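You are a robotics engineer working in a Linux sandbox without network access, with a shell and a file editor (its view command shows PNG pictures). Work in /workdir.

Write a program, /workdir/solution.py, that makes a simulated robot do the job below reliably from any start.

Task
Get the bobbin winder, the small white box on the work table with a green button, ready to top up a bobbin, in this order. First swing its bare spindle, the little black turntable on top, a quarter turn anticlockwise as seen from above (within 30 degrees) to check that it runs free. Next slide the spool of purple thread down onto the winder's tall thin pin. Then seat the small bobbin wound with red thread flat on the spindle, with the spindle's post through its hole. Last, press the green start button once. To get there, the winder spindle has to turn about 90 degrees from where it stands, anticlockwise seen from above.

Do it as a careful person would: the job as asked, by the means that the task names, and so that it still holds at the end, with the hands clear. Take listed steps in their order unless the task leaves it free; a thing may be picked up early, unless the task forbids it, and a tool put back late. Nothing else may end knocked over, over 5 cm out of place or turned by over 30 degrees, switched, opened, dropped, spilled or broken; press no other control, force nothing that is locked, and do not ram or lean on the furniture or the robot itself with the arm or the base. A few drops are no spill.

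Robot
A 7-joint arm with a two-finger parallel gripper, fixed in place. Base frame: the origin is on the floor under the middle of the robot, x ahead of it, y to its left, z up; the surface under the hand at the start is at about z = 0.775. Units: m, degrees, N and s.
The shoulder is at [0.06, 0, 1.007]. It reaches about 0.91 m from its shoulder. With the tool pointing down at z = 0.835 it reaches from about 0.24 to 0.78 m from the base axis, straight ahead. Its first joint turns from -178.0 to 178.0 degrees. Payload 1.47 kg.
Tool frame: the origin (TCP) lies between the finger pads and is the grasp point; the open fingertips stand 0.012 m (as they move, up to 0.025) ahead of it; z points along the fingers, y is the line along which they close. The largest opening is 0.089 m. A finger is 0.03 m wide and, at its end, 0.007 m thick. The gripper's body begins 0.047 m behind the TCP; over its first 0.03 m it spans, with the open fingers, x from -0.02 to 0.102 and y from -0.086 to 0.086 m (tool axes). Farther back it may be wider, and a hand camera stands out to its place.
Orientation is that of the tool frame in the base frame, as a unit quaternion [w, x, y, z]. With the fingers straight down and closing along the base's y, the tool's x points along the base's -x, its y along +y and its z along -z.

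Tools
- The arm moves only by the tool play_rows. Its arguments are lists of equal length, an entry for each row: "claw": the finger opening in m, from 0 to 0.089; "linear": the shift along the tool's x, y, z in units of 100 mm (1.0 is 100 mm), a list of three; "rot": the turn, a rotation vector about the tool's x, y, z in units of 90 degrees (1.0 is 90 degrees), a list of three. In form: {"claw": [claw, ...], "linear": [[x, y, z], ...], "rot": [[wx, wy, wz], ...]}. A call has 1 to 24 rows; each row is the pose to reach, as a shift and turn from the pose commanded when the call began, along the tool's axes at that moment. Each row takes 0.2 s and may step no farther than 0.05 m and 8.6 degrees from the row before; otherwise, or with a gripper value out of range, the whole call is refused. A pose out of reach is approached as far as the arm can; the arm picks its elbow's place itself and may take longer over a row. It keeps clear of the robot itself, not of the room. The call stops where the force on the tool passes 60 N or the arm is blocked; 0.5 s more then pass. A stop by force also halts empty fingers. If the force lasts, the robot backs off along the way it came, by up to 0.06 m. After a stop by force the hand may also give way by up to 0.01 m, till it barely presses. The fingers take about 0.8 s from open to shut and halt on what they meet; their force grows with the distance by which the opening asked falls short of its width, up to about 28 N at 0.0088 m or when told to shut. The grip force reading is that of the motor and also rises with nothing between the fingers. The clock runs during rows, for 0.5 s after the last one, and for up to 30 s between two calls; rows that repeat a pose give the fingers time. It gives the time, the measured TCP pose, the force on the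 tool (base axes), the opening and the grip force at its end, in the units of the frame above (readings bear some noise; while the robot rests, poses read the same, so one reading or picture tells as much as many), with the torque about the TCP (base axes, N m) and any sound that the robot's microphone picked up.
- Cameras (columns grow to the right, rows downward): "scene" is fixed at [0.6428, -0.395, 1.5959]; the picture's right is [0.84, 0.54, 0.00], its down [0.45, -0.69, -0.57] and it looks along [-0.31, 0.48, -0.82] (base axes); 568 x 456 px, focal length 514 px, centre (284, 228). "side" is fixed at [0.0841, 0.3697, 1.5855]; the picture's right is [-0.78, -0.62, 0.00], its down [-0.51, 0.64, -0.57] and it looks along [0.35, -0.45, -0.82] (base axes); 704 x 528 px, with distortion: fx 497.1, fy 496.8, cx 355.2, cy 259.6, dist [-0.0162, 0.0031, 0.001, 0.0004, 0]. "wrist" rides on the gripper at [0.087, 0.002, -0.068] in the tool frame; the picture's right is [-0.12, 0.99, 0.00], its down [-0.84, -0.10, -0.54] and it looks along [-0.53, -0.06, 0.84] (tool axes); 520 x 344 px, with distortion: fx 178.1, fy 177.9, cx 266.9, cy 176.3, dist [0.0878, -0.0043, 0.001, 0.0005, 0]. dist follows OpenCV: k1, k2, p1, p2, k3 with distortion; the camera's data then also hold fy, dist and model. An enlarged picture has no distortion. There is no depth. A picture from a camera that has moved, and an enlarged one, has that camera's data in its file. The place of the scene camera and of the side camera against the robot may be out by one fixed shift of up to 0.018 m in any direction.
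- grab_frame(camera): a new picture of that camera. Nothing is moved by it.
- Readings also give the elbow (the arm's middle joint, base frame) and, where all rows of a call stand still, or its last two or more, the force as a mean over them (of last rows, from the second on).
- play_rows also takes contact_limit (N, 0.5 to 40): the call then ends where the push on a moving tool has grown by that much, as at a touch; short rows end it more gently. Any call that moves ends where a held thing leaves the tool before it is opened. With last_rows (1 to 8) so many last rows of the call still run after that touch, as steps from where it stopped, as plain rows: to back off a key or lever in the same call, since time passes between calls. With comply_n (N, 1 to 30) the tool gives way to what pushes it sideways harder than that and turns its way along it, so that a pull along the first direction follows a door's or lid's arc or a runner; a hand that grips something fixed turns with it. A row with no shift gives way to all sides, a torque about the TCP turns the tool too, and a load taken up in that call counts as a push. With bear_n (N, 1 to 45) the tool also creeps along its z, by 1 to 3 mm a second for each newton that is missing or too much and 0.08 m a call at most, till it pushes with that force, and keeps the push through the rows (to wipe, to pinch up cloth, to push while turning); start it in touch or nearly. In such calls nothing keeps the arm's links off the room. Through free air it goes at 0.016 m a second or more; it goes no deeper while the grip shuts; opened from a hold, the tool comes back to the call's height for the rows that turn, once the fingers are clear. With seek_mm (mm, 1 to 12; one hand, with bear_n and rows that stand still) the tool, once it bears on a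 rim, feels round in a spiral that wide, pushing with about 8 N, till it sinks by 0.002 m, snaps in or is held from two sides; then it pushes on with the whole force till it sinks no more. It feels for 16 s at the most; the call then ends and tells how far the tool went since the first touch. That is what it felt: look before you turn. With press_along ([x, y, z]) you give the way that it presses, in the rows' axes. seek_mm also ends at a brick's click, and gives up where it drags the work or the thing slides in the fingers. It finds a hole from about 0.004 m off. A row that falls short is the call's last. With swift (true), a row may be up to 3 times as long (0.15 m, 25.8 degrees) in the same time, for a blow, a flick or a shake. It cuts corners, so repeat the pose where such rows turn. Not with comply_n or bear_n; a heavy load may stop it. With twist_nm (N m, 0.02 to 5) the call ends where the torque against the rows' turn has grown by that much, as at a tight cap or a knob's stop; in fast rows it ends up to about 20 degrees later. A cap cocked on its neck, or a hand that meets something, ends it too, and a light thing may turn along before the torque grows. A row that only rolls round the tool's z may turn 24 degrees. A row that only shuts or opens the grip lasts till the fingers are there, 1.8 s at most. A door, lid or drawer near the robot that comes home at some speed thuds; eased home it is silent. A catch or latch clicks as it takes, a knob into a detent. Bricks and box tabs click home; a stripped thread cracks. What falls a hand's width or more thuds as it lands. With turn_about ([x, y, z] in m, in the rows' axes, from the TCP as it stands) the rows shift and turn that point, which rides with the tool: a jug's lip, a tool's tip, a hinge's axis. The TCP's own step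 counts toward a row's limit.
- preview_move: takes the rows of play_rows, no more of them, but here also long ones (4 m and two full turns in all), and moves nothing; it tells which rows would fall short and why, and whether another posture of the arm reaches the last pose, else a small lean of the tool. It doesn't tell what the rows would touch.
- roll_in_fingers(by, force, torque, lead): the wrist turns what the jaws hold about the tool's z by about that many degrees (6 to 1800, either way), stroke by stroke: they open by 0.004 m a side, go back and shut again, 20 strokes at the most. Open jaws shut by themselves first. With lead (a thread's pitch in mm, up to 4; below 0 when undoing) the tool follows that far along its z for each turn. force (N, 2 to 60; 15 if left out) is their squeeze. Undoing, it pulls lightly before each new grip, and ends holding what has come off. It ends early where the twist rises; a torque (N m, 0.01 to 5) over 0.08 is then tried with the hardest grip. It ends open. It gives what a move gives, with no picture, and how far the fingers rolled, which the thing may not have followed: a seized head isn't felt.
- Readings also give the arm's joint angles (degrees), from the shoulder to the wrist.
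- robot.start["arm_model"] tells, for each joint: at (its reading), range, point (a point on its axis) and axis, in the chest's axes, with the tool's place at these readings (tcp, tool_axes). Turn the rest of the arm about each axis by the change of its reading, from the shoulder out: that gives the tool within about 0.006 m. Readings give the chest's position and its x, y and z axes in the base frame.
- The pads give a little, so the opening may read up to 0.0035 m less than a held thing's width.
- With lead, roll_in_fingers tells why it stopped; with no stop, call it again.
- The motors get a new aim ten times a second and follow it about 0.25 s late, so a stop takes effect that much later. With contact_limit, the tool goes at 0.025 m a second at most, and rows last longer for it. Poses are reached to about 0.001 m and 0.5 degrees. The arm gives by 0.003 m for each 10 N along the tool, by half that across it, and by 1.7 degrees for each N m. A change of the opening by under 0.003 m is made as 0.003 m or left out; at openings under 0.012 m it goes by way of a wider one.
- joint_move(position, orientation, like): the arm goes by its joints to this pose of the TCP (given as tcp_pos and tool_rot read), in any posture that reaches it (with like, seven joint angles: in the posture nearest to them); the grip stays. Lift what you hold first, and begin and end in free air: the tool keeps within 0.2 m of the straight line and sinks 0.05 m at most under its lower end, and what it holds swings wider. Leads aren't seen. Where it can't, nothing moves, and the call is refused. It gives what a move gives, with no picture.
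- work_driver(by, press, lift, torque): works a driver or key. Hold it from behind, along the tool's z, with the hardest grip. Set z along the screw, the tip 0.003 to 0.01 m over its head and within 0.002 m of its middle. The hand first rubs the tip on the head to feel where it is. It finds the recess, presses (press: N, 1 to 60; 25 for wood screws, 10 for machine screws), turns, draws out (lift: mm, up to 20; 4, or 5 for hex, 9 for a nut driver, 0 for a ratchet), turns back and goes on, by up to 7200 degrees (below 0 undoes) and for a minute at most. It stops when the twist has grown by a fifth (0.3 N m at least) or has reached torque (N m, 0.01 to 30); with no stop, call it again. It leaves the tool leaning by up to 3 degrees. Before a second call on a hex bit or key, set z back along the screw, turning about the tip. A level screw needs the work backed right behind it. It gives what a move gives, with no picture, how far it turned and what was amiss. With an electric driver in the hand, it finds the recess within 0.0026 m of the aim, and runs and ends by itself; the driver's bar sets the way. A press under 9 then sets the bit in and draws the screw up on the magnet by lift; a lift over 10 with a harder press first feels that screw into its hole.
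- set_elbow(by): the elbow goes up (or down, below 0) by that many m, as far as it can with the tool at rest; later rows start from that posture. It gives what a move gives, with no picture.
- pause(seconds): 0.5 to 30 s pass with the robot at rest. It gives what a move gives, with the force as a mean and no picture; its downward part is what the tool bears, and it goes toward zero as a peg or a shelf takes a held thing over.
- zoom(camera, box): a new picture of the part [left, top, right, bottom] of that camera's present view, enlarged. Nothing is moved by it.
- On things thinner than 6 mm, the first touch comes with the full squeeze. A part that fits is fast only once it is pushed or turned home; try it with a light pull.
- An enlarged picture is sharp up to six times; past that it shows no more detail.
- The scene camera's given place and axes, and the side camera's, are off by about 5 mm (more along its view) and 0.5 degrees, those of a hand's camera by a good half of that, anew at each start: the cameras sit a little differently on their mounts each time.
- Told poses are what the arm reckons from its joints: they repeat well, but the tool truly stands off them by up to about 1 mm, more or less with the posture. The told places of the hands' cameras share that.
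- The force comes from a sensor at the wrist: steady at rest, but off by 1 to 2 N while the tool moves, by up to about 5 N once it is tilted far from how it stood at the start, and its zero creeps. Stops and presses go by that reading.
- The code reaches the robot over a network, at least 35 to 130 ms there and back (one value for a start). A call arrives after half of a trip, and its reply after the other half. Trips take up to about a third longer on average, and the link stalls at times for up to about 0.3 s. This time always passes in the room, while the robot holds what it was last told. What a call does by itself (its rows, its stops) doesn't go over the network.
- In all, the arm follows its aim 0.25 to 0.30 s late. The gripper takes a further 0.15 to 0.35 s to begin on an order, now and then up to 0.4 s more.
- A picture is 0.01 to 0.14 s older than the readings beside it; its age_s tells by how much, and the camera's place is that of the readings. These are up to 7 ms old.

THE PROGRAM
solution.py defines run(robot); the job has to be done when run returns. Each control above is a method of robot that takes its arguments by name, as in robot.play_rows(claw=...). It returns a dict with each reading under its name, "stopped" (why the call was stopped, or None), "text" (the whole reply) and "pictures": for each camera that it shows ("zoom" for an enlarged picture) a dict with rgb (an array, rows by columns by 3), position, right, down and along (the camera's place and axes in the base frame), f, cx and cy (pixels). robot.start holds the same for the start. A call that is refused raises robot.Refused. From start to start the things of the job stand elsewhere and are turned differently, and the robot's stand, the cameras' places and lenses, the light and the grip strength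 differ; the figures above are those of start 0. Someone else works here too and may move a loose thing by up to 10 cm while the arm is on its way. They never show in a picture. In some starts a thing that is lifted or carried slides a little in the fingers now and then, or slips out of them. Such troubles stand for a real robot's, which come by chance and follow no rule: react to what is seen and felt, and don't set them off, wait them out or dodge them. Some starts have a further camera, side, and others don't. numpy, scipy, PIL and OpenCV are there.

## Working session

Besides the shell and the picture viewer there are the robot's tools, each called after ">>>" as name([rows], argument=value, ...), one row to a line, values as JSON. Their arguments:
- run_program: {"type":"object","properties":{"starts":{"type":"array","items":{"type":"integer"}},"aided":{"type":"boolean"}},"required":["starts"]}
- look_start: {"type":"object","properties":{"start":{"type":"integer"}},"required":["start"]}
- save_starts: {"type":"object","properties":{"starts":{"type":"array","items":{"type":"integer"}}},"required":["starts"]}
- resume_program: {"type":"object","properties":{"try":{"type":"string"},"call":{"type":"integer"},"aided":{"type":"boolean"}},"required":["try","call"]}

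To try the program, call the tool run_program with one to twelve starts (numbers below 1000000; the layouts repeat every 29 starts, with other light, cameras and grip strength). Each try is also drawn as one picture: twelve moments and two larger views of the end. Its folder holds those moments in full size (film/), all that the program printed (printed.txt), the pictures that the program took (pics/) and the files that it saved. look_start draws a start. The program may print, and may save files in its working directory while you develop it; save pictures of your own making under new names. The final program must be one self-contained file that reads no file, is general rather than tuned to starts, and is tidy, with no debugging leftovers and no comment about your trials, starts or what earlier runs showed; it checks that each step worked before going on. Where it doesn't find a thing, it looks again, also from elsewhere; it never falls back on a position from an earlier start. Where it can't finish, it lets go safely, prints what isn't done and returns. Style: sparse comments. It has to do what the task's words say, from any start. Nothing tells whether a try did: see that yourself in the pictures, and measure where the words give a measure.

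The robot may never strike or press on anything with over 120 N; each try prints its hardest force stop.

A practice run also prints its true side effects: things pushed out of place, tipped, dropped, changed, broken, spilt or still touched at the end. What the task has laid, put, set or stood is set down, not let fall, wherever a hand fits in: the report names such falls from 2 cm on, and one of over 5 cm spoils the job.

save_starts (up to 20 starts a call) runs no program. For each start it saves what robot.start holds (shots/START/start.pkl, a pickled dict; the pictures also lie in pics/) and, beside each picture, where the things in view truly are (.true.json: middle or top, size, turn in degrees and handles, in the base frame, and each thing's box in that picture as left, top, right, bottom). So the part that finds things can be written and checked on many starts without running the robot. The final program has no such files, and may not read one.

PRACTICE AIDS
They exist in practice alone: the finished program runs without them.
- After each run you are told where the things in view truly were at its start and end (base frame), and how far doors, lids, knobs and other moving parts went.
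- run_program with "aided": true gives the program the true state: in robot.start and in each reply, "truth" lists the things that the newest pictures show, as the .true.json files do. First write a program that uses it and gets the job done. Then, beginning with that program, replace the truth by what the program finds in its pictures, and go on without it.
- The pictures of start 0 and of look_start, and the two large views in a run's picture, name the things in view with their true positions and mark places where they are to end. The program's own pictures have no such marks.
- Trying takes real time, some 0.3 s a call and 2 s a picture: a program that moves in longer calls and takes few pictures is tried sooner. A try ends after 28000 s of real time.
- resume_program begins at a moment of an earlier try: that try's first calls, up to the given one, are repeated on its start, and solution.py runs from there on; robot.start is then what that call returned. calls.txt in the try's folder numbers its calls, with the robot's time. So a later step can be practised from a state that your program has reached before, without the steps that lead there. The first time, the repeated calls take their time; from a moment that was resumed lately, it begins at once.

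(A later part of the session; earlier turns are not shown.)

>>> run_program(starts=[0,2,10,11], aided=true)

```text
start 0: the program ran to its end; ended at 1394 s after 858 calls; force stops 0; side effects: none; picture: runs/011_start0/film.png
truly, at the start (base frame, m): winder spindle middle [0.643, -0.044, 0.795], turned to -0.0 degrees (shut 0.0, open 360.0); thread spool middle [0.323, 0.036, 0.775], turned 49.0 degrees; winder spool pin top [0.645, -0.139, 0.793], turned -179.0 degrees; wound bobbin middle [0.346, 0.232, 0.754], turned -96.0 degrees; winder bobbin seat top [0.643, -0.044, 0.795], turned -179.0 degrees; winder start button middle [0.617, -0.09, 0.796], slid to -0.0 (shut 0.0, open 0.003); lid middle [0.364, -0.312, 0.864], turned 135.0 degrees; bead jar middle [0.364, -0.312, 0.822], turned 135.0 degrees; bobbin winder plug middle [0.538, -0.301, 0.813], turned 91.0 degrees; cream hoop middle [0.439, -0.446, 0.784], turned -54.0 degrees; bobbin winder cord middle [0.662, -0.266, 0.79]
truly, at the end (base frame, m): winder spindle middle [0.638, -0.056, 0.795], turned to 99.4 degrees (shut 0.0, open 360.0); thread spool middle [0.647, -0.15, 0.82], turned 174.0 degrees; winder spool pin top [0.647, -0.15, 0.793], turned -175.0 degrees; wound bobbin middle [0.638, -0.056, 0.801], turned -109.0 degrees; winder bobbin seat top [0.638, -0.056, 0.795], turned -175.0 degrees; winder start button middle [0.615, -0.103, 0.796], slid to -0.0 (shut 0.0, open 0.003); snap press lever middle [0.608, 0.167, 0.977], turned to -0.0 degrees (shut 0.0, open 50.0); lid middle [0.364, -0.312, 0.864], turned 135.0 degrees; press ram middle [0.628, 0.151, 0.87], slid to -0.0 (shut 0.0, open 0.024); thread spool middle [0.546, 0.019, 0.775], turned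 40.0 degrees; bobbin winder plug middle [0.538, -0.301, 0.813], turned 91.0 degrees
truly, parts that move: winder spindle turns from 0 (shut) to 360 (open) degrees: -0 at the start, -0 to 99.5 on the way, 99.4 at the end; winder start button slides from 0 (shut) to 3 (open) mm: -0 at the start, -0 to 3 on the way, -0 at the end; snap press lever turns from 0 (shut) to 50 (open) degrees: -0 at the start, -0 to -0 on the way, -0 at the end; press ram slides from 0 (shut) to 24 (open) mm: -0 at the start, -0 to -0 on the way, -0 at the end; sewing machine foot lever turns from 0 (shut) to 55 (open) degrees: 0.8 at the start, 0.8 to 0.8 on the way, 0.8 at the end
2] tilt 0.0 m0.87 #366)  
 834    - locate #366 dark [ 615.6 -102.7  798.4] 0.05248 [[   0.    0. 1000.]] = None  
 834    - locate #366 red [ 615.6 -102.7  798.4] 0.05248 [[   0.    0. 1000.]] = Fix(red [641.3 -47.7 785.3] tilt 2.2 m0.72 #366 err[  3.3   8.3 -15.7])  
 834   - see_winder #366 [626.9 -79.5 798.4] 0.05 = True [638.15, -56.16, 795.43] 0.9853 5.09 pin -0.0004-0.0952j 
 834  < stand_over  = [638.2 -56.2 806.4]  
 834 > press_start 0
 834  > stand_over 0 0.011
 836   - go_to_best list84 = Opt(0.06 Pose([638.2 -56.2 891.4] h-111 l0.0) w40) clear 4.21 j[ 16  28 -27  96  14  60  96] t1354.1 
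 837    - locate #367 green [626.9 -79.4 798.4] 0.05 = Fix(green [ 615.6 -102.9  800. ] tilt 0.0 m0.83 #367)  
 837    - locate #367 dark [ 615.7 -102.5  798.4] 0.05248 [[   0.    0. 1000.]] = None  
 837    - locate #367 red [ 615.7 -102.5  798.4] 0.05248 [[   0.    0. 1000.]] = Fix(red [641.2 -47.7 785.8] tilt 2.0 m0.72 #367 err[  3.2   8.3 -15.2])  
 837   - see_winder #367 [626.9 -79.4 798.4] 0.05 = True [638.25, -55.99, 795.43] 0.9849 5.13 pin -0.0004-0.0952j 
 837  < stand_over  = [638.3 -56.  806.4]  
 837  > press_on [ 615.7 -102.5  798.4] 0.007 44
 839    . 0.0 [638.  -56.7 890.7] [0.2 0.3 1.1] 0.0 
 841   - go_to_best list21 = Opt(2.45 Pose([ 615.7 -102.5  851.9] h110 l0.0) w0) clear 1.75 j[ -18   25    9  103   -5   52 -117] t1367.0 
 841   - settle [ 615.7 -102.5  826.9] [ 0.  0. 25.] 0.001 = None [-0.58, -0.3, -0.37] 
 842   > push_down 0.8169 44 0.0012
 843    . 0.0 [ 615.5 -102.8  827.2] [0.3 0.4 0.8] 0.0 
 844    . -1.2 [ 615.4 -102.9  826. ] [0.4 0.4 0.6] 0.0 
 845    . -1.2 [ 615.2 -102.9  825.1] [0.1 0.4 1. ] 0.0 
 846    . -1.2 [ 615.3 -102.7  823. ] [0.3 0.3 0.9] 0.0 
 847    . -1.2 [ 615.5 -102.7  822.7] [0.3 0.4 1.9] 0.0 
 848    . -1.2 [ 615.6 -102.9  821.8] [-0.1  0.5  3.3] 0.0 
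 849    ! play_rows None click [0.6157, -0.1027, 0.8207] [-0.3, 0.6, 4.4]
 849    . -1.2 [ 615.7 -102.7  820.7] [-0.4  0.5  4.2] 0.0 click
 850    . -1.2 [ 615.5 -102.9  820.1] [-0.6  0.5  4.8] 0.0 
 851    . -1.2 [ 615.5 -102.9  819.6] [-1.7  0.5  6.5] 0.0 
 852    . -1.2 [ 615.5 -102.9  819.6] [-2.2  0.6  7.5] 0.0 
 852   < push_down  = True  
 852  < press_on  = True  
 857  . 0.0 [ 475.9  -75.1 1204.6] [0.4 0.3 0. ] 0.0887 
 858 - go_to_best [Opt(0.00 Pose([ 476.1  -76.5 1204.7] h-11 l32.0) w89)] = Opt(0.00 Pose([ 476.1  -76.5 1204.7] h-11 l32.0) w89) clear 22.48 j[-32 -34  14 120  13  61  -9] t1393.6 
The winder is ready and started.
 858 END pictures 367

start 2: the program ran to its end; ended at 971 s after 577 calls; force stops 0; side effects: none; picture: runs/011_start2/film.png
truly, at the start (base frame, m): winder spindle middle [0.445, 0.548, 0.79], turned to -0.0 degrees (shut 0.0, open 360.0); thread spool middle [0.272, 0.56, 0.769], turned 126.0 degrees; winder spool pin top [0.519, 0.49, 0.787], turned -128.0 degrees; wound bobbin middle [0.272, 0.493, 0.748], turned 162.0 degrees; winder bobbin seat top [0.445, 0.548, 0.789], turned -128.0 degrees; winder start button middle [0.463, 0.499, 0.79], slid to -0.0 (shut 0.0, open 0.003); lid middle [0.416, 0.141, 0.858], turned -141.0 degrees; bead jar middle [0.416, 0.141, 0.816], turned -141.0 degrees; thread spool middle [0.335, 0.514, 0.769], turned 90.0 degrees; snap press lever middle [0.259, 0.656, 0.971], turned to -0.0 degrees (shut 0.0, open 50.0); bobbin winder plug middle [0.577, 0.304, 0.807], turned 142.0 degrees; press ram middle [0.285, 0.661, 0.864], slid to -0.0 (shut 0.0, open 0.024); bobbin winder middle [0.48, 0.521, 0.787], turned -128.0 degrees
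truly, at the end (base frame, m): winder spindle middle [0.444, 0.549, 0.79], turned to 91.6 degrees (shut 0.0, open 360.0); thread spool middle [0.518, 0.49, 0.814], turned -167.0 degrees; winder spool pin top [0.519, 0.49, 0.787], turned -128.0 degrees; wound bobbin middle [0.445, 0.549, 0.795], turned -35.0 degrees; winder bobbin seat top [0.444, 0.549, 0.789], turned -128.0 degrees; winder start button middle [0.463, 0.5, 0.79], slid to -0.0 (shut 0.0, open 0.003); snap press lever middle [0.259, 0.656, 0.971], turned to -0.0 degrees (shut 0.0, open 50.0); lid middle [0.416, 0.141, 0.858], turned -141.0 degrees; bead jar middle [0.416, 0.141, 0.816], turned -141.0 degrees
truly, parts that move: winder spindle turns from 0 (shut) to 360 (open) degrees: -0 at the start, -0 to 94.3 on the way, 91.6 at the end; winder start button slides from 0 (shut) to 3 (open) mm: -0 at the start, -0 to 3 on the way, -0 at the end; snap press lever turns from 0 (shut) to 50 (open) degrees: -0 at the start, -0 to -0 on the way, -0 at the end; press ram slides from 0 (shut) to 24 (open) mm: -0 at the start, -0 to -0 on the way, -0 at the end; sewing machine foot lever turns from 0 (shut) to 55 (open) degrees: 0.8 at the start, 0.8 to 0.8 on the way, 0.8 at the end
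 0.  -0.8  2. ] 0.0203 
 550    . 1.2 [444.8 549.5 814.9] [0.6 0.2 0.5] 0.0203 
 550   < push_down  = False  
 551   . 0.0 [444.8 549.5 815. ] [ 0.3 -0.1 -0.3] 0.0343 
 552  > look_at_seat red
 553   - locate #223 red [444.5 548.8 795.3] 0.015 = Fix(red [444.7 549.  795.5] tilt 0.2 m0.97 #223 err[-0.3  0.   0.5])  
 553  < look_at_seat  = Fix(red [444.7 549.  795.5] tilt 0.2 m0.97 #223 err[-0.3  0.   0.5])  
 553 > press_start 0
 553  > stand_over 0 0.011
 556    . 0.0 [444.2 548.5 885.3] [ 0.6 -0.1 -0.6] 0.0403 
 556   - go_to_best list84 = Opt(0.05 Pose([444.5 548.8 885.4] h-65 l0.0) w40) clear 4.30 j[ 50  46   8  65  -6  70 123] t932.6 
 557    - locate #224 green [453.8 524.1 792.4] 0.05 = Fix(green [463.1 499.3 793.3] tilt 0.0 m0.83 #224)  
 557    - locate #224 dark [462.9 499.5 792.4] 0.05248 [[   0.    0. 1000.]] = None  
 557    - locate #224 red [462.9 499.5 792.4] 0.05248 [[   0.    0. 1000.]] = Fix(red [440.3 557.3 777.5] tilt 3.2 m0.74 #224 err[ -4.7   8.3 -17.5])  
 557   - see_winder #224 [453.8 524.1 792.4] 0.05 = True [445.11, 548.27, 789.44] 0.9896 51.06 pin 0.0001-0.0955j 
 557  < stand_over  = [445.1 548.3 800.4]  
 557  > press_on [462.9 499.5 792.4] 0.007 44
 559    . 0.0 [444.2 548.5 885.3] [ 0.6 -0.1 -0.6] 0.0 
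 562   - go_to_best list21 = Opt(2.29 Pose([462.9 499.5 845.9] h141 l0.0) w0) clear 1.67 j[ 46  41   7  79  -6  61 -87] t946.4 
 562   - settle [462.9 499.5 820.9] [ 0.  0. 25.] 0.001 = None [0.05, -0.34, 0.04] 
 563   > push_down 0.8109 44 0.0012
 564    . 0.0 [463.1 499.6 820.8] [ 0.4  0.2 -0.6] 0.0 
 565    . -1.2 [463.  499.5 819.8] [ 0.6  0.2 -0.6] 0.0 
 566    . -1.2 [463.2 499.5 818.6] [ 0.6  0.2 -0.7] 0.0 
 567    . -1.2 [463.  499.5 817.4] [ 0.7  0.1 -0.7] 0.0 
 568    . -1.2 [463.2 499.6 816.5] [ 0.3 -0.2  0.5] 0.0 
 569    . -1.2 [463.2 499.6 815.7] [ 0.2 -0.3  1.7] 0.0 
 570    ! play_rows None click [0.4633, 0.4997, 0.8149] [0.0, -0.4, 2.6]
 570    . -1.2 [463.3 499.7 814.9] [-0.  -0.5  2.4] 0.0 click
 571    . -1.2 [463.3 499.8 814.5] [-0.2 -0.6  2.8] 0.0 
 572    . -1.2 [463.3 499.7 813.8] [-0.5 -1.1  3.9] 0.0 
 573    . -1.2 [463.4 499.9 813.7] [-1.1 -1.8  6. ] 0.0 
 573   < push_down  = True  
 573  < press_on  = True  
 577  . 0.0 [ 333.7  345.9 1199.3] [-0.8 -0.8 -0.1] 0.0889 
 577 - go_to_best [Opt(0.00 Pose([ 332.4  347.  1198.9] h52 l32.0) w89)] = Opt(0.00 Pose([ 332.4  347.  1198.9] h52 l32.0) w89) clear 22.89 j[ 35 -30  11 118  10  59  -8] t970.5 
The winder is ready and started.
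 577 END pictures 224

start 10: the program ran to its end; ended at 768 s after 460 calls; force stops 0; side effects: none; picture: runs/011_start10/film.png
truly, at the start (base frame, m): winder spindle middle [0.631, -0.044, 0.783], turned to -0.0 degrees (shut 0.0, open 360.0); thread spool middle [0.525, 0.099, 0.763], turned -143.0 degrees; winder spool pin top [0.632, -0.139, 0.781], turned -179.0 degrees; wound bobbin middle [0.494, 0.19, 0.742], turned -43.0 degrees; winder bobbin seat top [0.631, -0.044, 0.783], turned -179.0 degrees; winder start button middle [0.605, -0.089, 0.783], slid to -0.0 (shut 0.0, open 0.003); lid middle [0.301, -0.322, 0.852], turned -161.0 degrees; bobbin winder plug middle [0.524, -0.3, 0.801], turned 91.0 degrees; bead jar middle [0.301, -0.322, 0.809], turned -161.0 degrees; thread spool middle [0.536, 0.02, 0.763], turned 39.0 degrees; bobbin winder middle [0.632, -0.089, 0.781], turned -179.0 degrees; bobbin winder cord middle [0.648, -0.265, 0.777]; snap press lever middle [0.599, 0.168, 0.965], turned to -0.0 degrees (shut 0.0, open 50.0); cream hoop middle [0.436, -0.46, 0.772], turned -29.0 degrees; press ram middle [0.62, 0.151, 0.857], slid to -0.0 (shut 0.0, open 0.024)
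truly, at the end (base frame, m): winder spindle middle [0.631, -0.044, 0.783], turned to 87.7 degrees (shut 0.0, open 360.0); thread spool middle [0.631, -0.139, 0.808], turned -124.0 degrees; winder spool pin top [0.632, -0.139, 0.781], turned -179.0 degrees; wound bobbin middle [0.632, -0.044, 0.789], turned -24.0 degrees; winder bobbin seat top [0.631, -0.044, 0.783], turned -179.0 degrees; winder start button middle [0.605, -0.089, 0.783], slid to -0.0 (shut 0.0, open 0.003); snap press lever middle [0.599, 0.168, 0.965], turned to -0.0 degrees (shut 0.0, open 50.0); press ram middle [0.62, 0.151, 0.857], slid to -0.0 (shut 0.0, open 0.024); thread spool middle [0.536, 0.02, 0.763], turned 39.0 degrees; bobbin winder plug middle [0.524, -0.3, 0.801], turned 91.0 degrees
truly, parts that move: winder spindle turns from 0 (shut) to 360 (open) degrees: -0 at the start, -0 to 91 on the way, 87.7 at the end; winder start button slides from 0 (shut) to 3 (open) mm: -0 at the start, -0 to 3 on the way, -0 at the end; snap press lever turns from 0 (shut) to 50 (open) degrees: -0 at the start, -0 to -0 on the way, -0 at the end; press ram slides from 0 (shut) to 24 (open) mm: -0 at the start, -0 to -0 on the way, -0 at the end; sewing machine foot lever turns from 0 (shut) to 55 (open) degrees: 0.8 at the start, 0.8 to 0.8 on the way, 0.8 at the end
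812. ] [ 2.9 -0.2  1.3] 0.0199 
 433   < push_down  = False  
 434   . 0.0 [629.9 -44.8 811. ] [0.7 0.1 0.2] 0.0339 
 435  > look_at_seat red
 436   - locate #163 red [630.9 -43.2 787.9] 0.015 = Fix(red [631.3 -42.9 787. ] tilt 0.9 m0.88 #163 err[-0.7  1.1 -2. ])  
 436  < look_at_seat  = Fix(red [631.3 -42.9 787. ] tilt 0.9 m0.88 #163 err[-0.7  1.1 -2. ])  
 436 > press_start 0
 436  > stand_over 0 0.011
 439    . 0.0 [631.2 -43.2 877.8] [ 0.1 -0.1 -0.1] 0.04 
 439   - go_to_best list84 = Opt(0.04 Pose([630.9 -43.2 878. ] h-124 l0.0) w40) clear 4.54 j[  3  25  -9  99   5  56 117] t736.4 
 440    - locate #164 green [617.6 -65.9 785. ] 0.05 = Fix(green [604.  -88.9 787.6] tilt 0.0 m0.81 #164)  
 440    - locate #164 dark [604.3 -88.5 785. ] 0.05248 [[   0.    0. 1000.]] = None  
 440    - locate #164 red [604.3 -88.5 785. ] 0.05248 [[   0.    0. 1000.]] = Fix(red [631.6 -42.4 786.5] tilt 1.4 m0.89 #164 err[-0.4  1.6 -2.5])  
 440   - see_winder #164 [617.6 -65.9 785. ] 0.05 = True [631.11, -43.09, 782.04] 1.0048 0.45 pin -0.0000-0.0954j 
 440  < stand_over  = [631.1 -43.1 793. ]  
 440  > press_on [604.3 -88.5 785. ] 0.007 44
 442    . 0.0 [631.2 -43.2 877.9] [ 0.2 -0.1 -0.1] 0.0 
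 443   - go_to_best list21 = Opt(0.28 Pose([604.3 -88.5 838.5] h-99 l0.0) w0) clear 0.90 j[ -4  24  -6 107   3  49  88] t740.9 
 443   - settle [604.3 -88.5 813.5] [ 0.  0. 25.] 0.001 = None [0.14, 0.55, -0.26] 
 444   > push_down 0.8035 44 0.0012
 445    . 0.0 [604.5 -88.5 813.3] [ 0.2 -0.2 -0.1] 0.0 
 446    . -1.2 [604.4 -88.5 812.3] [ 0.1 -0.1  0.1] 0.0 
 447    . -1.2 [604.4 -88.2 811.2] [ 0.2 -0.1 -0. ] 0.0 
 448    . -1.2 [604.7 -88.4 809.7] [ 0.  -0.1  0.6] 0.0 
 449    . -1.2 [604.7 -88.4 809.6] [-0.5 -0.1  2.4] 0.0 
 450    . -1.2 [604.8 -88.3 808.9] [-1.   0.1  3.3] 0.0 
 451    . -1.2 [604.6 -88.3 808.2] [-1.8  0.1  4.6] 0.0 
 452    ! play_rows None click [0.6046, -0.0883, 0.8077] [-2.2, 0.2, 5.2]
 452    . -1.2 [604.6 -88.3 807.7] [-2.2  0.2  5.3] 0.0 click
 453    . -1.2 [604.7 -88.4 806.9] [-2.8  0.3  6.5] 0.0 
 454    . -1.2 [604.7 -88.4 806.4] [-3.2  0.3  7.5] 0.0 
 455    . -1.2 [604.7 -88.4 806.4] [-4.4  0.6  9.7] 0.0 
 455   < push_down  = True  
 455  < press_on  = True  
 459  . 0.0 [ 472.5  -68.2 1187.1] [0.9 0.  0.3] 0.0888 
 460 - go_to_best [Opt(0.00 Pose([ 473.6  -67.  1187.4] h-9 l32.0) w89)] = Opt(0.00 Pose([ 473.6  -67.  1187.4] h-9 l32.0) w89) clear 22.79 j[  9 -35 -13 124 -12  59  10] t767.6 
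The winder is ready and started.
 460 END pictures 164

start 11: the program ran to its end; ended at 435 s after 307 calls; force stops 0; side effects: none; picture: runs/011_start11/film.png
truly, at the start (base frame, m): winder spindle middle [0.554, 0.439, 0.786], turned to -0.0 degrees (shut 0.0, open 360.0); thread spool middle [0.239, 0.576, 0.766], turned -174.0 degrees; winder spool pin top [0.62, 0.371, 0.784], turned -136.0 degrees; wound bobbin middle [0.399, 0.492, 0.745], turned 29.0 degrees; winder bobbin seat top [0.554, 0.439, 0.786], turned -136.0 degrees; winder start button middle [0.566, 0.388, 0.787], slid to -0.0 (shut 0.0, open 0.003); lid middle [0.52, 0.11, 0.855], turned -137.0 degrees; bead jar middle [0.52, 0.11, 0.813], turned -137.0 degrees; bobbin winder plug middle [0.652, 0.18, 0.804], turned 134.0 degrees; cream hoop middle [0.701, -0.01, 0.775], turned -74.0 degrees
truly, at the end (base frame, m): winder spindle middle [0.551, 0.431, 0.786], turned to 91.7 degrees (shut 0.0, open 360.0); thread spool middle [0.622, 0.369, 0.811], turned 133.0 degrees; winder spool pin top [0.623, 0.368, 0.784], turned -131.0 degrees; wound bobbin middle [0.552, 0.431, 0.792], turned 30.0 degrees; winder bobbin seat top [0.551, 0.431, 0.786], turned -131.0 degrees; winder start button middle [0.567, 0.381, 0.787], slid to -0.0 (shut 0.0, open 0.003); snap press lever middle [0.385, 0.571, 0.968], turned to -0.0 degrees (shut 0.0, open 50.0); lid middle [0.52, 0.11, 0.855], turned -137.0 degrees; bead jar middle [0.52, 0.11, 0.813], turned -137.0 degrees
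truly, parts that move: winder spindle turns from 0 (shut) to 360 (open) degrees: -0 at the start, -0 to 92.2 on the way, 91.7 at the end; winder start button slides from 0 (shut) to 3 (open) mm: -0 at the start, -0 to 3 on the way, -0 at the end; snap press lever turns from 0 (shut) to 50 (open) degrees: -0 at the start, -0 to -0 on the way, -0 at the end; press ram slides from 0 (shut) to 24 (open) mm: -0 at the start, -0 to -0 on the way, -0 at the end
  72  -1  67 120] t395.9 
 284    - locate #109 green [559.5 406.2 789.6] 0.05 = Fix(green [567.7 380.5 791.9] tilt 0.0 m0.77 #109)  
 284    - locate #109 dark [567.6 381.1 789.6] 0.05248 [[   0.    0. 1000.]] = None  
 284    - locate #109 red [567.6 381.1 789.6] 0.05248 [[   0.    0. 1000.]] = Fix(red [549.5 440.7 774.3] tilt 3.4 m0.73 #109 err[ -2.5   9.7 -17.7])  
 284   - see_winder #109 [559.5 406.2 789.6] 0.05 = True [552.15, 430.27, 786.59] 0.9821 48.39 pin 0.0000-0.0951j 
 284  < stand_over  = [552.1 430.3 797.6]  
 284 > press_start 0
 284  > stand_over 0 0.011
 286   - go_to_best list84 = Opt(0.07 Pose([552.1 430.3 882.6] h-79 l0.0) w40) clear 4.63 j[ 40  41   1  72  -1  67 121] t397.3 
 287    - locate #110 green [559.9 405.7 789.6] 0.05 = Fix(green [567.8 380.3 791.9] tilt 0.0 m0.74 #110)  
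 287    - locate #110 dark [567.7 380.8 789.6] 0.05248 [[   0.    0. 1000.]] = None  
 287    - locate #110 red [567.7 380.8 789.6] 0.05248 [[   0.    0. 1000.]] = Fix(red [549.7 440.6 774. ] tilt 3.5 m0.74 #110 err[ -2.3   9.6 -18. ])  
 287   - see_winder #110 [559.9 405.7 789.6] 0.05 = True [552.32, 429.98, 786.59] 0.9815 48.38 pin 0.0000-0.0951j 
 287  < stand_over  = [552.3 430.  797.6]  
 287  > press_on [567.7 380.8 789.6] 0.007 44
 289    . 0.0 [552.1 430.1 882.6] [ 0.2 -0.3 -0.2] 0.0 
 292   - go_to_best list21 = Opt(2.45 Pose([567.7 380.8 843.1] h142 l0.0) w0) clear 1.58 j[ 18  42  26  82 -19  60 -94] t411.2 
 292   - settle [567.7 380.8 818.1] [ 0.  0. 25.] 0.001 = None [0.67, -0.23, 0.29] 
 293   > push_down 0.8081 44 0.0012
 294    . 0.0 [567.9 381.3 817.9] [ 0.1 -0.4 -0. ] 0.0 
 295    . -1.2 [567.9 381.2 816.8] [ 0.1 -0.3 -0.1] 0.0 
 296    . -1.2 [567.9 381.5 815.5] [ 0.1 -0.2 -0. ] 0.0 
 297    . -1.2 [567.9 381.2 814.6] [ 0.2 -0.2 -0.1] 0.0 
 298    . -1.2 [567.9 381.4 813.8] [ 0.2 -0.3 -0.1] 0.0 
 299    . -1.2 [568.3 380.8 812.2] [0.  0.1 1. ] 0.0 
 300    ! play_rows None click [0.5683, 0.3808, 0.8118] [0.1, -0.5, 1.8]
 300    . -1.2 [568.3 380.8 811.8] [-0.1 -0.5  1.6] 0.0 click
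 301    . -1.2 [568.3 380.9 810.5] [-0.  -0.6  2.4] 0.0 
 302    . -1.2 [568.3 380.9 810.5] [-0.7 -1.2  4.1] 0.0 
 302   < push_down  = True  
 302  < press_on  = True  
 306  . 0.0 [ 402.2  262.9 1196.1] [-0.2 -0.4 -0.5] 0.0888 
 307 - go_to_best [Opt(0.00 Pose([ 400.6  261.4 1195.2] h38 l32.0) w89)] = Opt(0.00 Pose([ 400.6  261.4 1195.2] h38 l32.0) w89) clear 22.84 j[  9 -33  20 120  18  61 -14] t434.9 
The winder is ready and started.
 307 END pictures 110
```

```bash
cd /workdir && wc -l src/* && cat src/a_vision.py
```

```text
  445 src/a_vision.py
  275 src/b_motion.py
  481 src/c_job.py
  122 src/z_trace.py
 1323 total
"""Ready the bobbin winder: turn its spindle, put on the spool, seat the bobbin, press start."""
import heapq
import itertools
from collections import namedtuple
from contextlib import suppress

import cv2
import numpy as np
from scipy.optimize import least_squares
from scipy.spatial import cKDTree
from scipy.spatial.transform import Rotation

UP = np.array([0.0, 0.0, 1.0])
norm = np.linalg.norm

# A part has coloured drums and plain flanges (radius, from, to) on one axis, and rings on its end faces.
Part = namedtuple("Part", "name colour radius half drums flanges rings", defaults=((), ()))
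SPOOL = Part("purple spool", "purple", 0.0152, 0.027, ((0.01397, -0.0221, 0.0221), (0.0127, -0.02415, 0.02415)),
             ((0.0147, 0.02415, 0.027), (0.0147, -0.027, -0.02415)), (0.00412, 0.01447))
BOBBIN = Part("red bobbin", "red", 0.0102, 0.00585, ((0.00935, -0.00466, 0.00466),),
              ((0.01013, 0.00466, 0.00585), (0.01013, -0.00585, -0.00466)), (0.0031,))
DISC = Part("spindle", "dark", 0.012, 0.0, ((0.01187, -0.002, 0.0),))
BUTTON = Part("start button", "green", 0.009, 0.0, ((0.00865, -0.005, 0.0),))

# Heights on the winder count from the top of the spindle's disc.
FOOT, DECK, BUTTON_TOP, POST_TOP, PIN_TOP = -0.0473, -0.0023, 0.003, 0.011, 0.0432
BUTTON_PLACE, PIN_PLACE = -0.027 - 0.045j, -0.095j
PIN_RADIUS = 0.0025
ROUGH_TABLE_HEIGHT = 0.775


class Failed(Exception):
    """A step cannot be done."""


class Cramped(Failed):
    """The hand has no room."""


class Hopeless(Failed):
    """Trying again would not help."""


def unit(v):
    return v / np.maximum(norm(v, axis=-1, keepdims=True), 1e-12)


def wrap(degrees):
    return (degrees + 180.0) % 360.0 - 180.0


def bearing(v):
    return np.degrees(np.arctan2(v[1], v[0]))


def towards(degrees):
    return np.array([np.cos(np.radians(degrees)), np.sin(np.radians(degrees)), 0.0])


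def apart(a, b):
    """Distance as seen from above."""
    return norm((a - b)[..., :2], axis=-1)


def frame_about(axis):
    x = unit(np.cross(np.eye(3)[np.argmin(np.abs(axis))], axis))
    return np.stack([x, np.cross(axis, x), axis], axis=1)


# ---------------------------------------------------------------- seeing

class Fix(namedtuple("Fix", "part centre axis view match")):
    """Where one view shows a part."""

    @property
    def tilt(self):
        return np.degrees(np.arccos(min(1.0, abs(self.axis[2]))))

    @property
    def floor(self):
        cos, sin, _ = towards(self.tilt)
        return self.centre[2] - self.part.half * cos - self.part.radius * sin

    def at_height(self, z):
        return self.view.meet(self.view.project(self.centre), z * UP)


class View:
    """A picture without distortion, with the pose of its camera."""

    def __init__(self, picture, cast=0.0):
        self.rgb = np.ascontiguousarray(picture["rgb"])
        self.cast = cast
        self.pos = np.array(picture["position"], float)
        self.rot = np.stack([picture["right"], picture["down"], picture["along"]], axis=1).astype(float)
        self.f = picture["f"]
        self.lens = np.array([[self.f, 0, picture["cx"] - 0.5],
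                              [0, picture.get("fy", self.f), picture["cy"] - 0.5], [0, 0, 1]])
        self.size = self.rgb.shape[1::-1]
        self.dist = np.array(picture.get("dist", np.zeros(5)), float)
        if self.dist.any():
            maps = cv2.initUndistortRectifyMap(self.lens, self.dist, None, self.lens, self.size, cv2.CV_32FC1)
            self.rgb = cv2.remap(np.maximum(self.rgb, 1), *maps, cv2.INTER_LINEAR)
        self.smooth = cv2.GaussianBlur(self.rgb.astype(np.float32), (0, 0), 0.9)

    def remount(self, tool, mount):
        """Shift and turn the camera by mount, given in the tool's axes."""
        self.pos = self.pos + tool @ mount[:3]
        self.rot = Rotation.from_rotvec(tool @ mount[3:]).as_matrix() @ self.rot

    def project(self, points):
        seen = (points - self.pos) @ self.rot @ self.lens.T
        return seen[..., :2] / seen[..., 2:]

    def rays(self, pixels):
        flat = (pixels - self.lens[:2, 2]) / np.diag(self.lens)[:2]
        return np.concatenate([flat, np.ones_like(flat[..., :1])], axis=-1) @ self.rot.T

    def meet(self, pixels, point, normal=UP):
        """Where the pixels' rays meet the plane through point."""
        rays = self.rays(pixels)
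        return self.pos + rays * np.expand_dims((point - self.pos) @ normal / (rays @ normal), -1)

    def scale(self, point):
        """Pixels for each metre at that point."""
        return self.f / ((point - self.pos) @ self.rot[:, 2])

    def sample(self, pixels):
        pixels = pixels.astype(np.float32)
        return cv2.remap(self.smooth, pixels[..., 0], pixels[..., 1], cv2.INTER_LINEAR,
                         borderMode=cv2.BORDER_REPLICATE)

    def tint(self, colour, rgb=None):
        """How strongly pixels show the colour; over 1 they count as having it."""
        r, g, b = np.moveaxis(np.log((self.smooth if rgb is None else rgb) + 10.0) - self.cast, -1, 0)
        if colour == "purple":
            return np.minimum.reduce([(r - g) / 0.09, (b - g) / 0.22, (b - r + 0.3) / 0.2])
        if colour == "red":
            return np.minimum((r - g) / 0.38, (r - b) / 0.3)
        if colour == "green":
            return np.minimum((g - r) / 0.18, (g - b) / 0.07)
        return (np.log(np.median(self.smooth[::4, ::4]) + 10.0) - (r + g + b) / 3) / 0.7


def colour_cast(picture):
    logs = np.log(picture["rgb"][::3, ::3].reshape(-1, 3) + 10.0)
    light = logs.mean(axis=1, keepdims=True)
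    return np.median((logs - light)[light[:, 0] > np.median(light)], axis=0)


def blobs(mask):
    """The pixels of each connected patch."""
    count, labels, stats, _ = cv2.connectedComponentsWithStats(mask.astype(np.uint8))
    for label in range(1, count):
        left, top, width, height, area = stats[label]
        if area > 2:
            yield np.argwhere(labels[top:top + height, left:left + width] == label)[:, ::-1] + [left, top]


def first_drum(part, eye, rays):
    """Which drum or flange each ray meets first, or their count; in the part's own axes."""
    a = (rays[:, :2] ** 2).sum(axis=1) + 1e-15
    b = rays[:, :2] @ eye[:2]
    entries = []
    for radius, low, high in part.drums + part.flanges:
        square = b * b - a * (eye[:2] @ eye[:2] - radius ** 2)
        root = np.sqrt(np.abs(square))
        ends = (np.array([[low], [high]]) - eye[2]) / (rays[:, 2] + 1e-15)
        enter, leave = np.maximum((-b - root) / a, ends.min(axis=0)), np.minimum((root - b) / a, ends.max(axis=0))
        entries.append(np.where((square > 0) & (enter < leave), enter, np.inf))
    return np.where(np.isfinite(np.min(entries, axis=0)), np.argmin(entries, axis=0), len(entries))


def circle(radius, z, count=96):
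    """Points and tangents."""
    ring = np.array([towards(angle) for angle in np.linspace(0, 360, count, endpoint=False)])
    return ring * radius + UP * z, np.cross(UP, ring)


def outline(part, eye):
    """Points, outward normals and weights of the coloured patch's border, in the part's own axes."""
    lines = []
    for index, (radius, low, high) in enumerate(part.drums + part.flanges):
        heights = np.arange(low + 0.0007, high - 0.0005, 0.0008)[:, None]
        graze = np.degrees(np.arccos(radius / max(radius, norm(eye[:2]))))
        lines += [(*circle(radius, z), index) for z in (low, high)]
        lines += [(towards(bearing(eye) + side) * radius + UP * heights, UP + 0 * heights, index)
                  for side in (-graze, graze)]
    points, tangents = (np.concatenate([line[k] for line in lines]) for k in (0, 1))
    owners = np.concatenate([np.full(len(line[0]), line[2]) for line in lines])
    normals = unit(np.cross(tangents, points - eye))
    one, other = (first_drum(part, eye, points + normals * step - eye) for step in (1e-4, -1e-4))
    inward = one < len(part.drums)
    normals[inward] *= -1
    border = (inward != (other < len(part.drums))) & ((one == owners) | (other == owners))
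    # Thread shines where it is seen at a grazing angle, which blurs its border.
    facing = (unit(points[:, :2]) * unit((eye - points)[:, :2])).sum(axis=1)
    weights = np.where((facing < 0.35) & bool(part.flanges), 0.05, 1.0)
    return points[border], normals[border], weights[border]


def find_edges(view, part, points, normals, reach, coloured=True):
    """Search across each point for the sharpest edge, or the one at which the part's colour ends."""
    pixels = view.project(points)
    across = (view.project(points + normals * 1e-4) - pixels) / 1e-4
    scale = norm(across, axis=1, keepdims=True)
    across = across / scale
    span, pad = int(reach * scale.mean()) + 2, max(3, int(0.17 * part.radius * scale.mean()))
    rgb = view.sample(pixels[:, None] + across[:, None] * np.arange(-span - pad, span + pad + 1)[:, None])
    total = np.cumsum(np.clip(view.tint(part.colour, rgb), -1.0, 2.5), axis=1)
    steps = np.arange(2 * span + 1) + pad
    drop = np.where(coloured, (2 * total[:, steps] - total[:, steps - pad] - total[:, steps + pad]) / pad, 1.0)
    slope = norm(rgb[:, steps + 1] - rgb[:, steps - 1], axis=2)
    strength = slope / (rgb[:, steps].mean(axis=2) + 25.0) * np.clip(drop, 0.0, 1.0)
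    rows = np.arange(len(points))
    best = np.clip(strength.argmax(axis=1), 1, 2 * span - 1)
    for _ in range(2):
        best = np.clip(best + np.argmax([slope[rows, best + k] for k in (-1, 0, 1)], axis=0) - 1, 1, 2 * span - 1)
    before, peak, after = (slope[rows, best + k] for k in (-1, 0, 1))
    found = (peak > 5) & (peak >= before) & (peak >= after) & (drop[rows, best] > 0.3)
    offset = best - span + np.clip((after - before) / np.maximum(4 * peak - 2 * before - 2 * after, 1e-6), -0.5, 0.5)
    return pixels + across * offset[:, None], across / scale, found


def refine(view, part, centre, axis):
    """Fit the part's outline to the picture's edges; its known size gives the range."""
    grain = max(0.00015, 0.7 / view.scale(centre))
    stiffness = 0.002 if part.half else 10.0
    for width in np.geomspace(0.35 * part.radius, 3 * grain, 7):
        frame = frame_about(axis)
        eye = (view.pos - centre) @ frame
        points, normals, weights = outline(part, eye)
        if len(points) < 20 or not 100 < view.scale(centre) < 40000:
            return None
        border = len(points)
        for radius in part.rings if width < 0.002 and abs(eye[2]) - part.half > 0.3 * norm(eye[:2]) else ():
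            ring, tangents = circle(radius, np.copysign(part.half, eye[2]), 48)
            points, normals = np.vstack([points, ring]), np.vstack([normals, unit(np.cross(tangents, ring - eye))])
            weights = np.append(weights, np.ones(len(ring)))
        points, coloured = points @ frame.T, np.arange(len(points)) < border
        edges, across, found = find_edges(view, part, points + centre, normals @ frame.T, width, coloured[:, None])
        if found.sum() < 15:
            return None

        def misses(x):
            return ((view.project(centre + x[:3] + points + np.cross(frame[:, :2] @ x[3:], points)) - edges)
                    * across).sum(axis=1)

        miss, step = misses(np.zeros(5)), np.zeros(5)
        slopes = np.stack([(misses(row * 1e-6) - miss) / 1e-6 for row in np.eye(5)], axis=1)
        damping = np.diag([0.01, 0.01, 0.01, stiffness, stiffness]) ** 2
        for _ in range(12):
            weighted = slopes.T * found * weights / (1 + ((miss + slopes @ step) / (0.5 * width)) ** 2) ** 2
            step = -np.linalg.solve(weighted @ slopes + damping, weighted @ miss)
        match = np.average(found & (np.abs(misses(step)) < 2 * grain), weights=weights)
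        centre, axis = centre + step[:3], unit(axis + np.cross(frame[:, :2] @ step[3:], axis))
    return Fix(part, centre, axis, view, match) if match > 0.45 else None


def fit_patch(view, part, pixels, middle, axes):
    """The pose in which the part's colour covers these pixels, or None."""
    extent = 2.2 * np.hypot(part.radius, part.half) * view.scale(middle)
    steps = np.linspace(-extent, extent, 72)
    grid = np.stack(np.meshgrid(steps, steps), axis=-1).reshape(-1, 2) + pixels.mean(axis=0)
    seen, rays = cKDTree(pixels).query(grid, distance_upper_bound=0.75)[0] < 1, view.rays(grid)

    def draw(centre, axis):
        frame = frame_about(axis)
        return first_drum(part, (view.pos - centre) @ frame, rays @ frame) < len(part.drums)

    def overlap(centre, axis):
        drawn = draw(centre, axis)
        return (drawn & seen).sum() / (1 + drawn.sum() + 2 * (seen & ~drawn).sum())

    def centred(axis):
        centre = middle
        for _ in range(3):
            drawn = draw(centre, axis)
            if drawn.any():
                centre = centre + middle - view.meet(grid[drawn].mean(axis=0), middle, view.rot[:, 2])
        return centre, axis

    guesses = sorted(map(centred, axes), key=lambda guess: -overlap(*guess))[:3]
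    fixes = [refine(view, part, *guess) for guess in guesses if overlap(*guess) > 0.3]
    scored = [(overlap(fix.centre, fix.axis), fix) for fix in fixes if fix]
    return max((item for item in scored if item[0] > 0.5), key=lambda item: item[0] + item[1].match,
               default=(0, None))[1]


def locate(view, part, near, within, axes=None, normal=UP, depth=0.06):
    """Find the part within that distance of near, and about as far away as the plane through near."""
    if axes is None:
        axes = [UP] + [towards(angle) for angle in range(0, 180, 15) if part.half]
    patches = [(view.meet(pixels.mean(axis=0), near, normal), pixels) for pixels in blobs(view.tint(part.colour) > 1)]
    for middle, pixels in sorted(patches, key=lambda patch: norm(patch[0] - near)):
        if norm(middle - near) < within + part.radius + part.half and 0.1 < patch_size(view, part, pixels, middle) < 2.6:
            fix = fit_patch(view, part, pixels, middle, axes)
            if fix and abs((fix.centre - near) @ normal) < depth + 0.03 * norm(middle - view.pos):
                return fix
    return None


def patch_size(view, part, pixels, place):
    return len(pixels) / view.scale(place) ** 2 / (4 * part.radius * (part.half or part.radius))


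def likely_places(view, part, height):
    """Lone patches of the part's colour and size in a wide view, the likeliest first."""
    tint = view.tint(part.colour, view.rgb)
    mask = view.tint(part.colour) > 0.6
    places = []
    for pixels in blobs(mask):
        place = view.meet(pixels.mean(axis=0), height * UP)
        if view.scale(place) < 0 or not 0.2 < norm(place[:2]) < 0.95:
            continue
        size = patch_size(view, part, pixels, place)
        left, top = np.maximum(pixels.mean(axis=0) - 0.03 * view.scale(place), 0).astype(int)
        side = int(0.06 * view.scale(place)) + 1
        alone = len(pixels) / max(len(pixels), mask[top:top + side, left:left + side].sum())
        strength = min(1.5, np.percentile(tint[pixels[:, 1], pixels[:, 0]], 80))
        if 0.08 < size < 2.6:
            places.append((alone * strength * min(1.0, size / 0.5, 1.3 / size), place))
    return [place for score, place in sorted(places, key=lambda item: -item[0]) if score > 0.1]


def locate_pin(views, foot):
    """Where, round foot, the views show both flanks of an upright pin; None if they don't."""
    steps = np.arange(-0.005, 0.0051, 0.0002)
    places = foot + np.stack(np.meshgrid(steps, steps, [0.0]), axis=-1).reshape(-1, 3)
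    heights = np.linspace(0.004, PIN_TOP - DECK - 0.003, 40)[:, None] * UP
    flanks = []
    for view, side in itertools.product(views, (-1, 1)):
        out = side * unit(np.cross(UP, foot - view.pos))
        inner, outer = (view.sample(view.project(places[:, None] + heights + out * (PIN_RADIUS + step)))
                        for step in (-0.0004, 0.0003))
        flanks.append(np.minimum(np.abs(np.log((inner + 10) / (outer + 10))).mean(axis=2), 0.15).mean(axis=1))
    contrast = np.exp(np.log(np.array(flanks) + 1e-4).mean(axis=0))
    if contrast.max() < 2.5 * np.median(contrast):
        return None
    return places[contrast > 0.9 * contrast.max()].mean(axis=0)


def solve_mount(fixes, tools):
    """From views of one point, how the hand camera sits off its told pose, and the point."""
    def misses(x):
        out = [x[3:6] / 0.003, x[6:9] / 0.005, x[9:] / 0.02]
        for fix, tool in zip(fixes, tools):
            sight = Rotation.from_rotvec(tool @ x[6:9]).apply(fix.centre - fix.view.pos) * (1 + x[9])
            miss = fix.view.pos + tool @ x[3:6] + sight - x[:3]
            out.append(miss @ frame_about(unit(sight)) / [0.0002, 0.0002, 0.025 * sight @ sight])
        return np.concatenate(out)

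    start = least_squares(misses, np.concatenate([fixes[0].centre, np.zeros(7)])).x
    solved = least_squares(misses, start, loss="soft_l1", f_scale=1.5).x
    return solved[3:9], solved[:3]


def sweep_heights(ref, others, table, lowest):
    """Plane-sweep stereo: the points in space that make the edges of the view ref."""
    def warp(image, view, z):
        plane = np.eye(3) + np.outer(ref.pos - view.pos, UP) / (z - ref.pos[2])
        return cv2.warpPerspective(image, view.lens @ view.rot.T @ plane @ ref.rot @ np.linalg.inv(ref.lens),
                                   ref.size, flags=cv2.INTER_LINEAR | cv2.WARP_INVERSE_MAP)

    def levels(view, gain=0.0):
        inside = cv2.erode(view.rgb.max(axis=2), np.ones((7, 7), np.uint8)) > 0
        logs = np.clip(80 * np.log(view.smooth / 20 + 1) + 25 + gain, 1, 255)
        return (logs * (inside | ~view.dist.any())[..., None]).astype(np.uint8)

    base, images = levels(ref), []
    for view in others:
        laid = warp(levels(view), view, table)
        shared = (laid[..., 0] > 20) & (base[..., 0] > 20)
        images.append(levels(view, np.median(base[shared] - laid[shared].astype(float), axis=0) if shared.any() else 0))
    baseline = np.median([norm(view.pos - ref.pos) for view in others])
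    heights = ref.pos[2] - 1 / np.arange(1 / (ref.pos[2] - lowest), 1 / 0.19, 0.8 / (ref.f * baseline))
    slope = cv2.morphologyEx(base, cv2.MORPH_GRADIENT, np.ones((3, 3), np.uint8)).max(axis=2)
    edge = (slope > 6) & (cv2.erode(base[..., 0], np.ones((5, 5), np.uint8), borderValue=0) > 0)
    costs = []
    for z in heights:
        each = [cv2.blur(np.minimum(cv2.transform(cv2.absdiff(warp(image, view, z), base), np.ones((1, 3))), 60) * 4,
                         (5, 5))[edge] for image, view in zip(images, others)]
        costs.append(np.sum(each, axis=0, dtype=np.int16) - np.max(each, axis=0))
    costs = np.array(costs)
    best, least = costs.argmin(axis=0), costs.min(axis=0)
    rival = np.where(np.abs(np.arange(len(heights))[:, None] - best) > 5, costs, 999).min(axis=0)
    sure = (rival > 1.2 * least + 18) & (least < 260) & (best > 0) & (best < len(heights) - 1)
    below, above = (costs[np.clip(best + k, 0, len(costs) - 1), np.arange(len(best))] - least for k in (-1, 1))
    planes = np.full(edge.shape, -99, np.int16)
    planes[edge] = np.where(sure, np.round(8 * best + 4 * (below - above) / (below + above + 1e-6)), -99)
    cv2.filterSpeckles(planes, -99, 8, 10)
    rays = ref.rays(np.argwhere(planes >= 0)[:, ::-1].astype(float))
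    z = np.interp(planes[planes >= 0] / 8, np.arange(len(heights)), heights)
    return ref.pos + rays * ((z - ref.pos[2]) / rays[:, 2])[:, None]


def stereo_points(views, table, lowest):
    """The points on which at least two of the views' sweeps agree."""
    clouds = [sweep_heights(ref, [view for view in views if view is not ref], table, lowest) for ref in views]
    pixel = (views[0].pos[2] - table) / views[0].f * np.array([1.5, 1.5, 4.0])
    trees = [cKDTree(cloud / pixel) for cloud in clouds]
    points = np.concatenate(clouds)
    votes = sum(np.isfinite(tree.query(points / pixel, distance_upper_bound=1.0)[0]).astype(int) for tree in trees)
    return points[votes >= 3]


class Eyes:
    """The robot's cameras."""

    def __init__(self, robot, arm):
        self.robot, self.arm = robot, arm
        self.first = {name: View(picture, colour_cast(picture)) for name, picture in robot.start["pictures"].items()}
        self.names = sorted(self.first, key=lambda name: name == "wrist")
        self.first_tool = arm.pos, arm.rot
        self.lens_place = (self.first["wrist"].pos - arm.pos) @ arm.rot
        self.mount = np.zeros(6)

    def view(self, camera, picture):
        view = View(picture, self.first[camera].cast)
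        if camera == "wrist":
            view.remount(self.arm.rot, self.mount)
        return view

    def whole(self, camera="wrist"):
        return self.view(camera, self.robot.grab_frame(camera=camera)["pictures"][camera])

    def close_up(self, point, radius, camera="wrist"):
        """An enlarged view of that much round the point, or None if it is out of the picture."""
        first = self.first[camera]
        if camera == "wrist":
            point = self.first_tool[0] + self.first_tool[1] @ ((point - self.arm.pos) @ self.arm.rot)
        seen = (point - first.pos) @ first.rot
        if seen[2] < 0.45 * norm(seen):
            return None
        middle = cv2.projectPoints(seen[None], np.zeros(3), np.zeros(3), first.lens, first.dist)[0].ravel()
        if (middle < 0).any() or (middle > first.size).any():
            return None
        half = np.array(first.size) * np.clip(radius * first.f / seen[2] / first.size[1], 1 / 12, 0.45)
        middle = np.clip(middle, half, first.size - half)
        box = [int(round(edge)) for edge in (*(middle - half), *(middle + half))]
        return self.view(camera, self.robot.zoom(camera=camera, box=box)["pictures"]["zoom"])

    def look_for(self, part, near, within, camera="wrist", **options):
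        view = self.close_up(near, within + 1.6 * np.hypot(part.radius, part.half), camera)
        return view and locate(view, part, near, within, **options)
```

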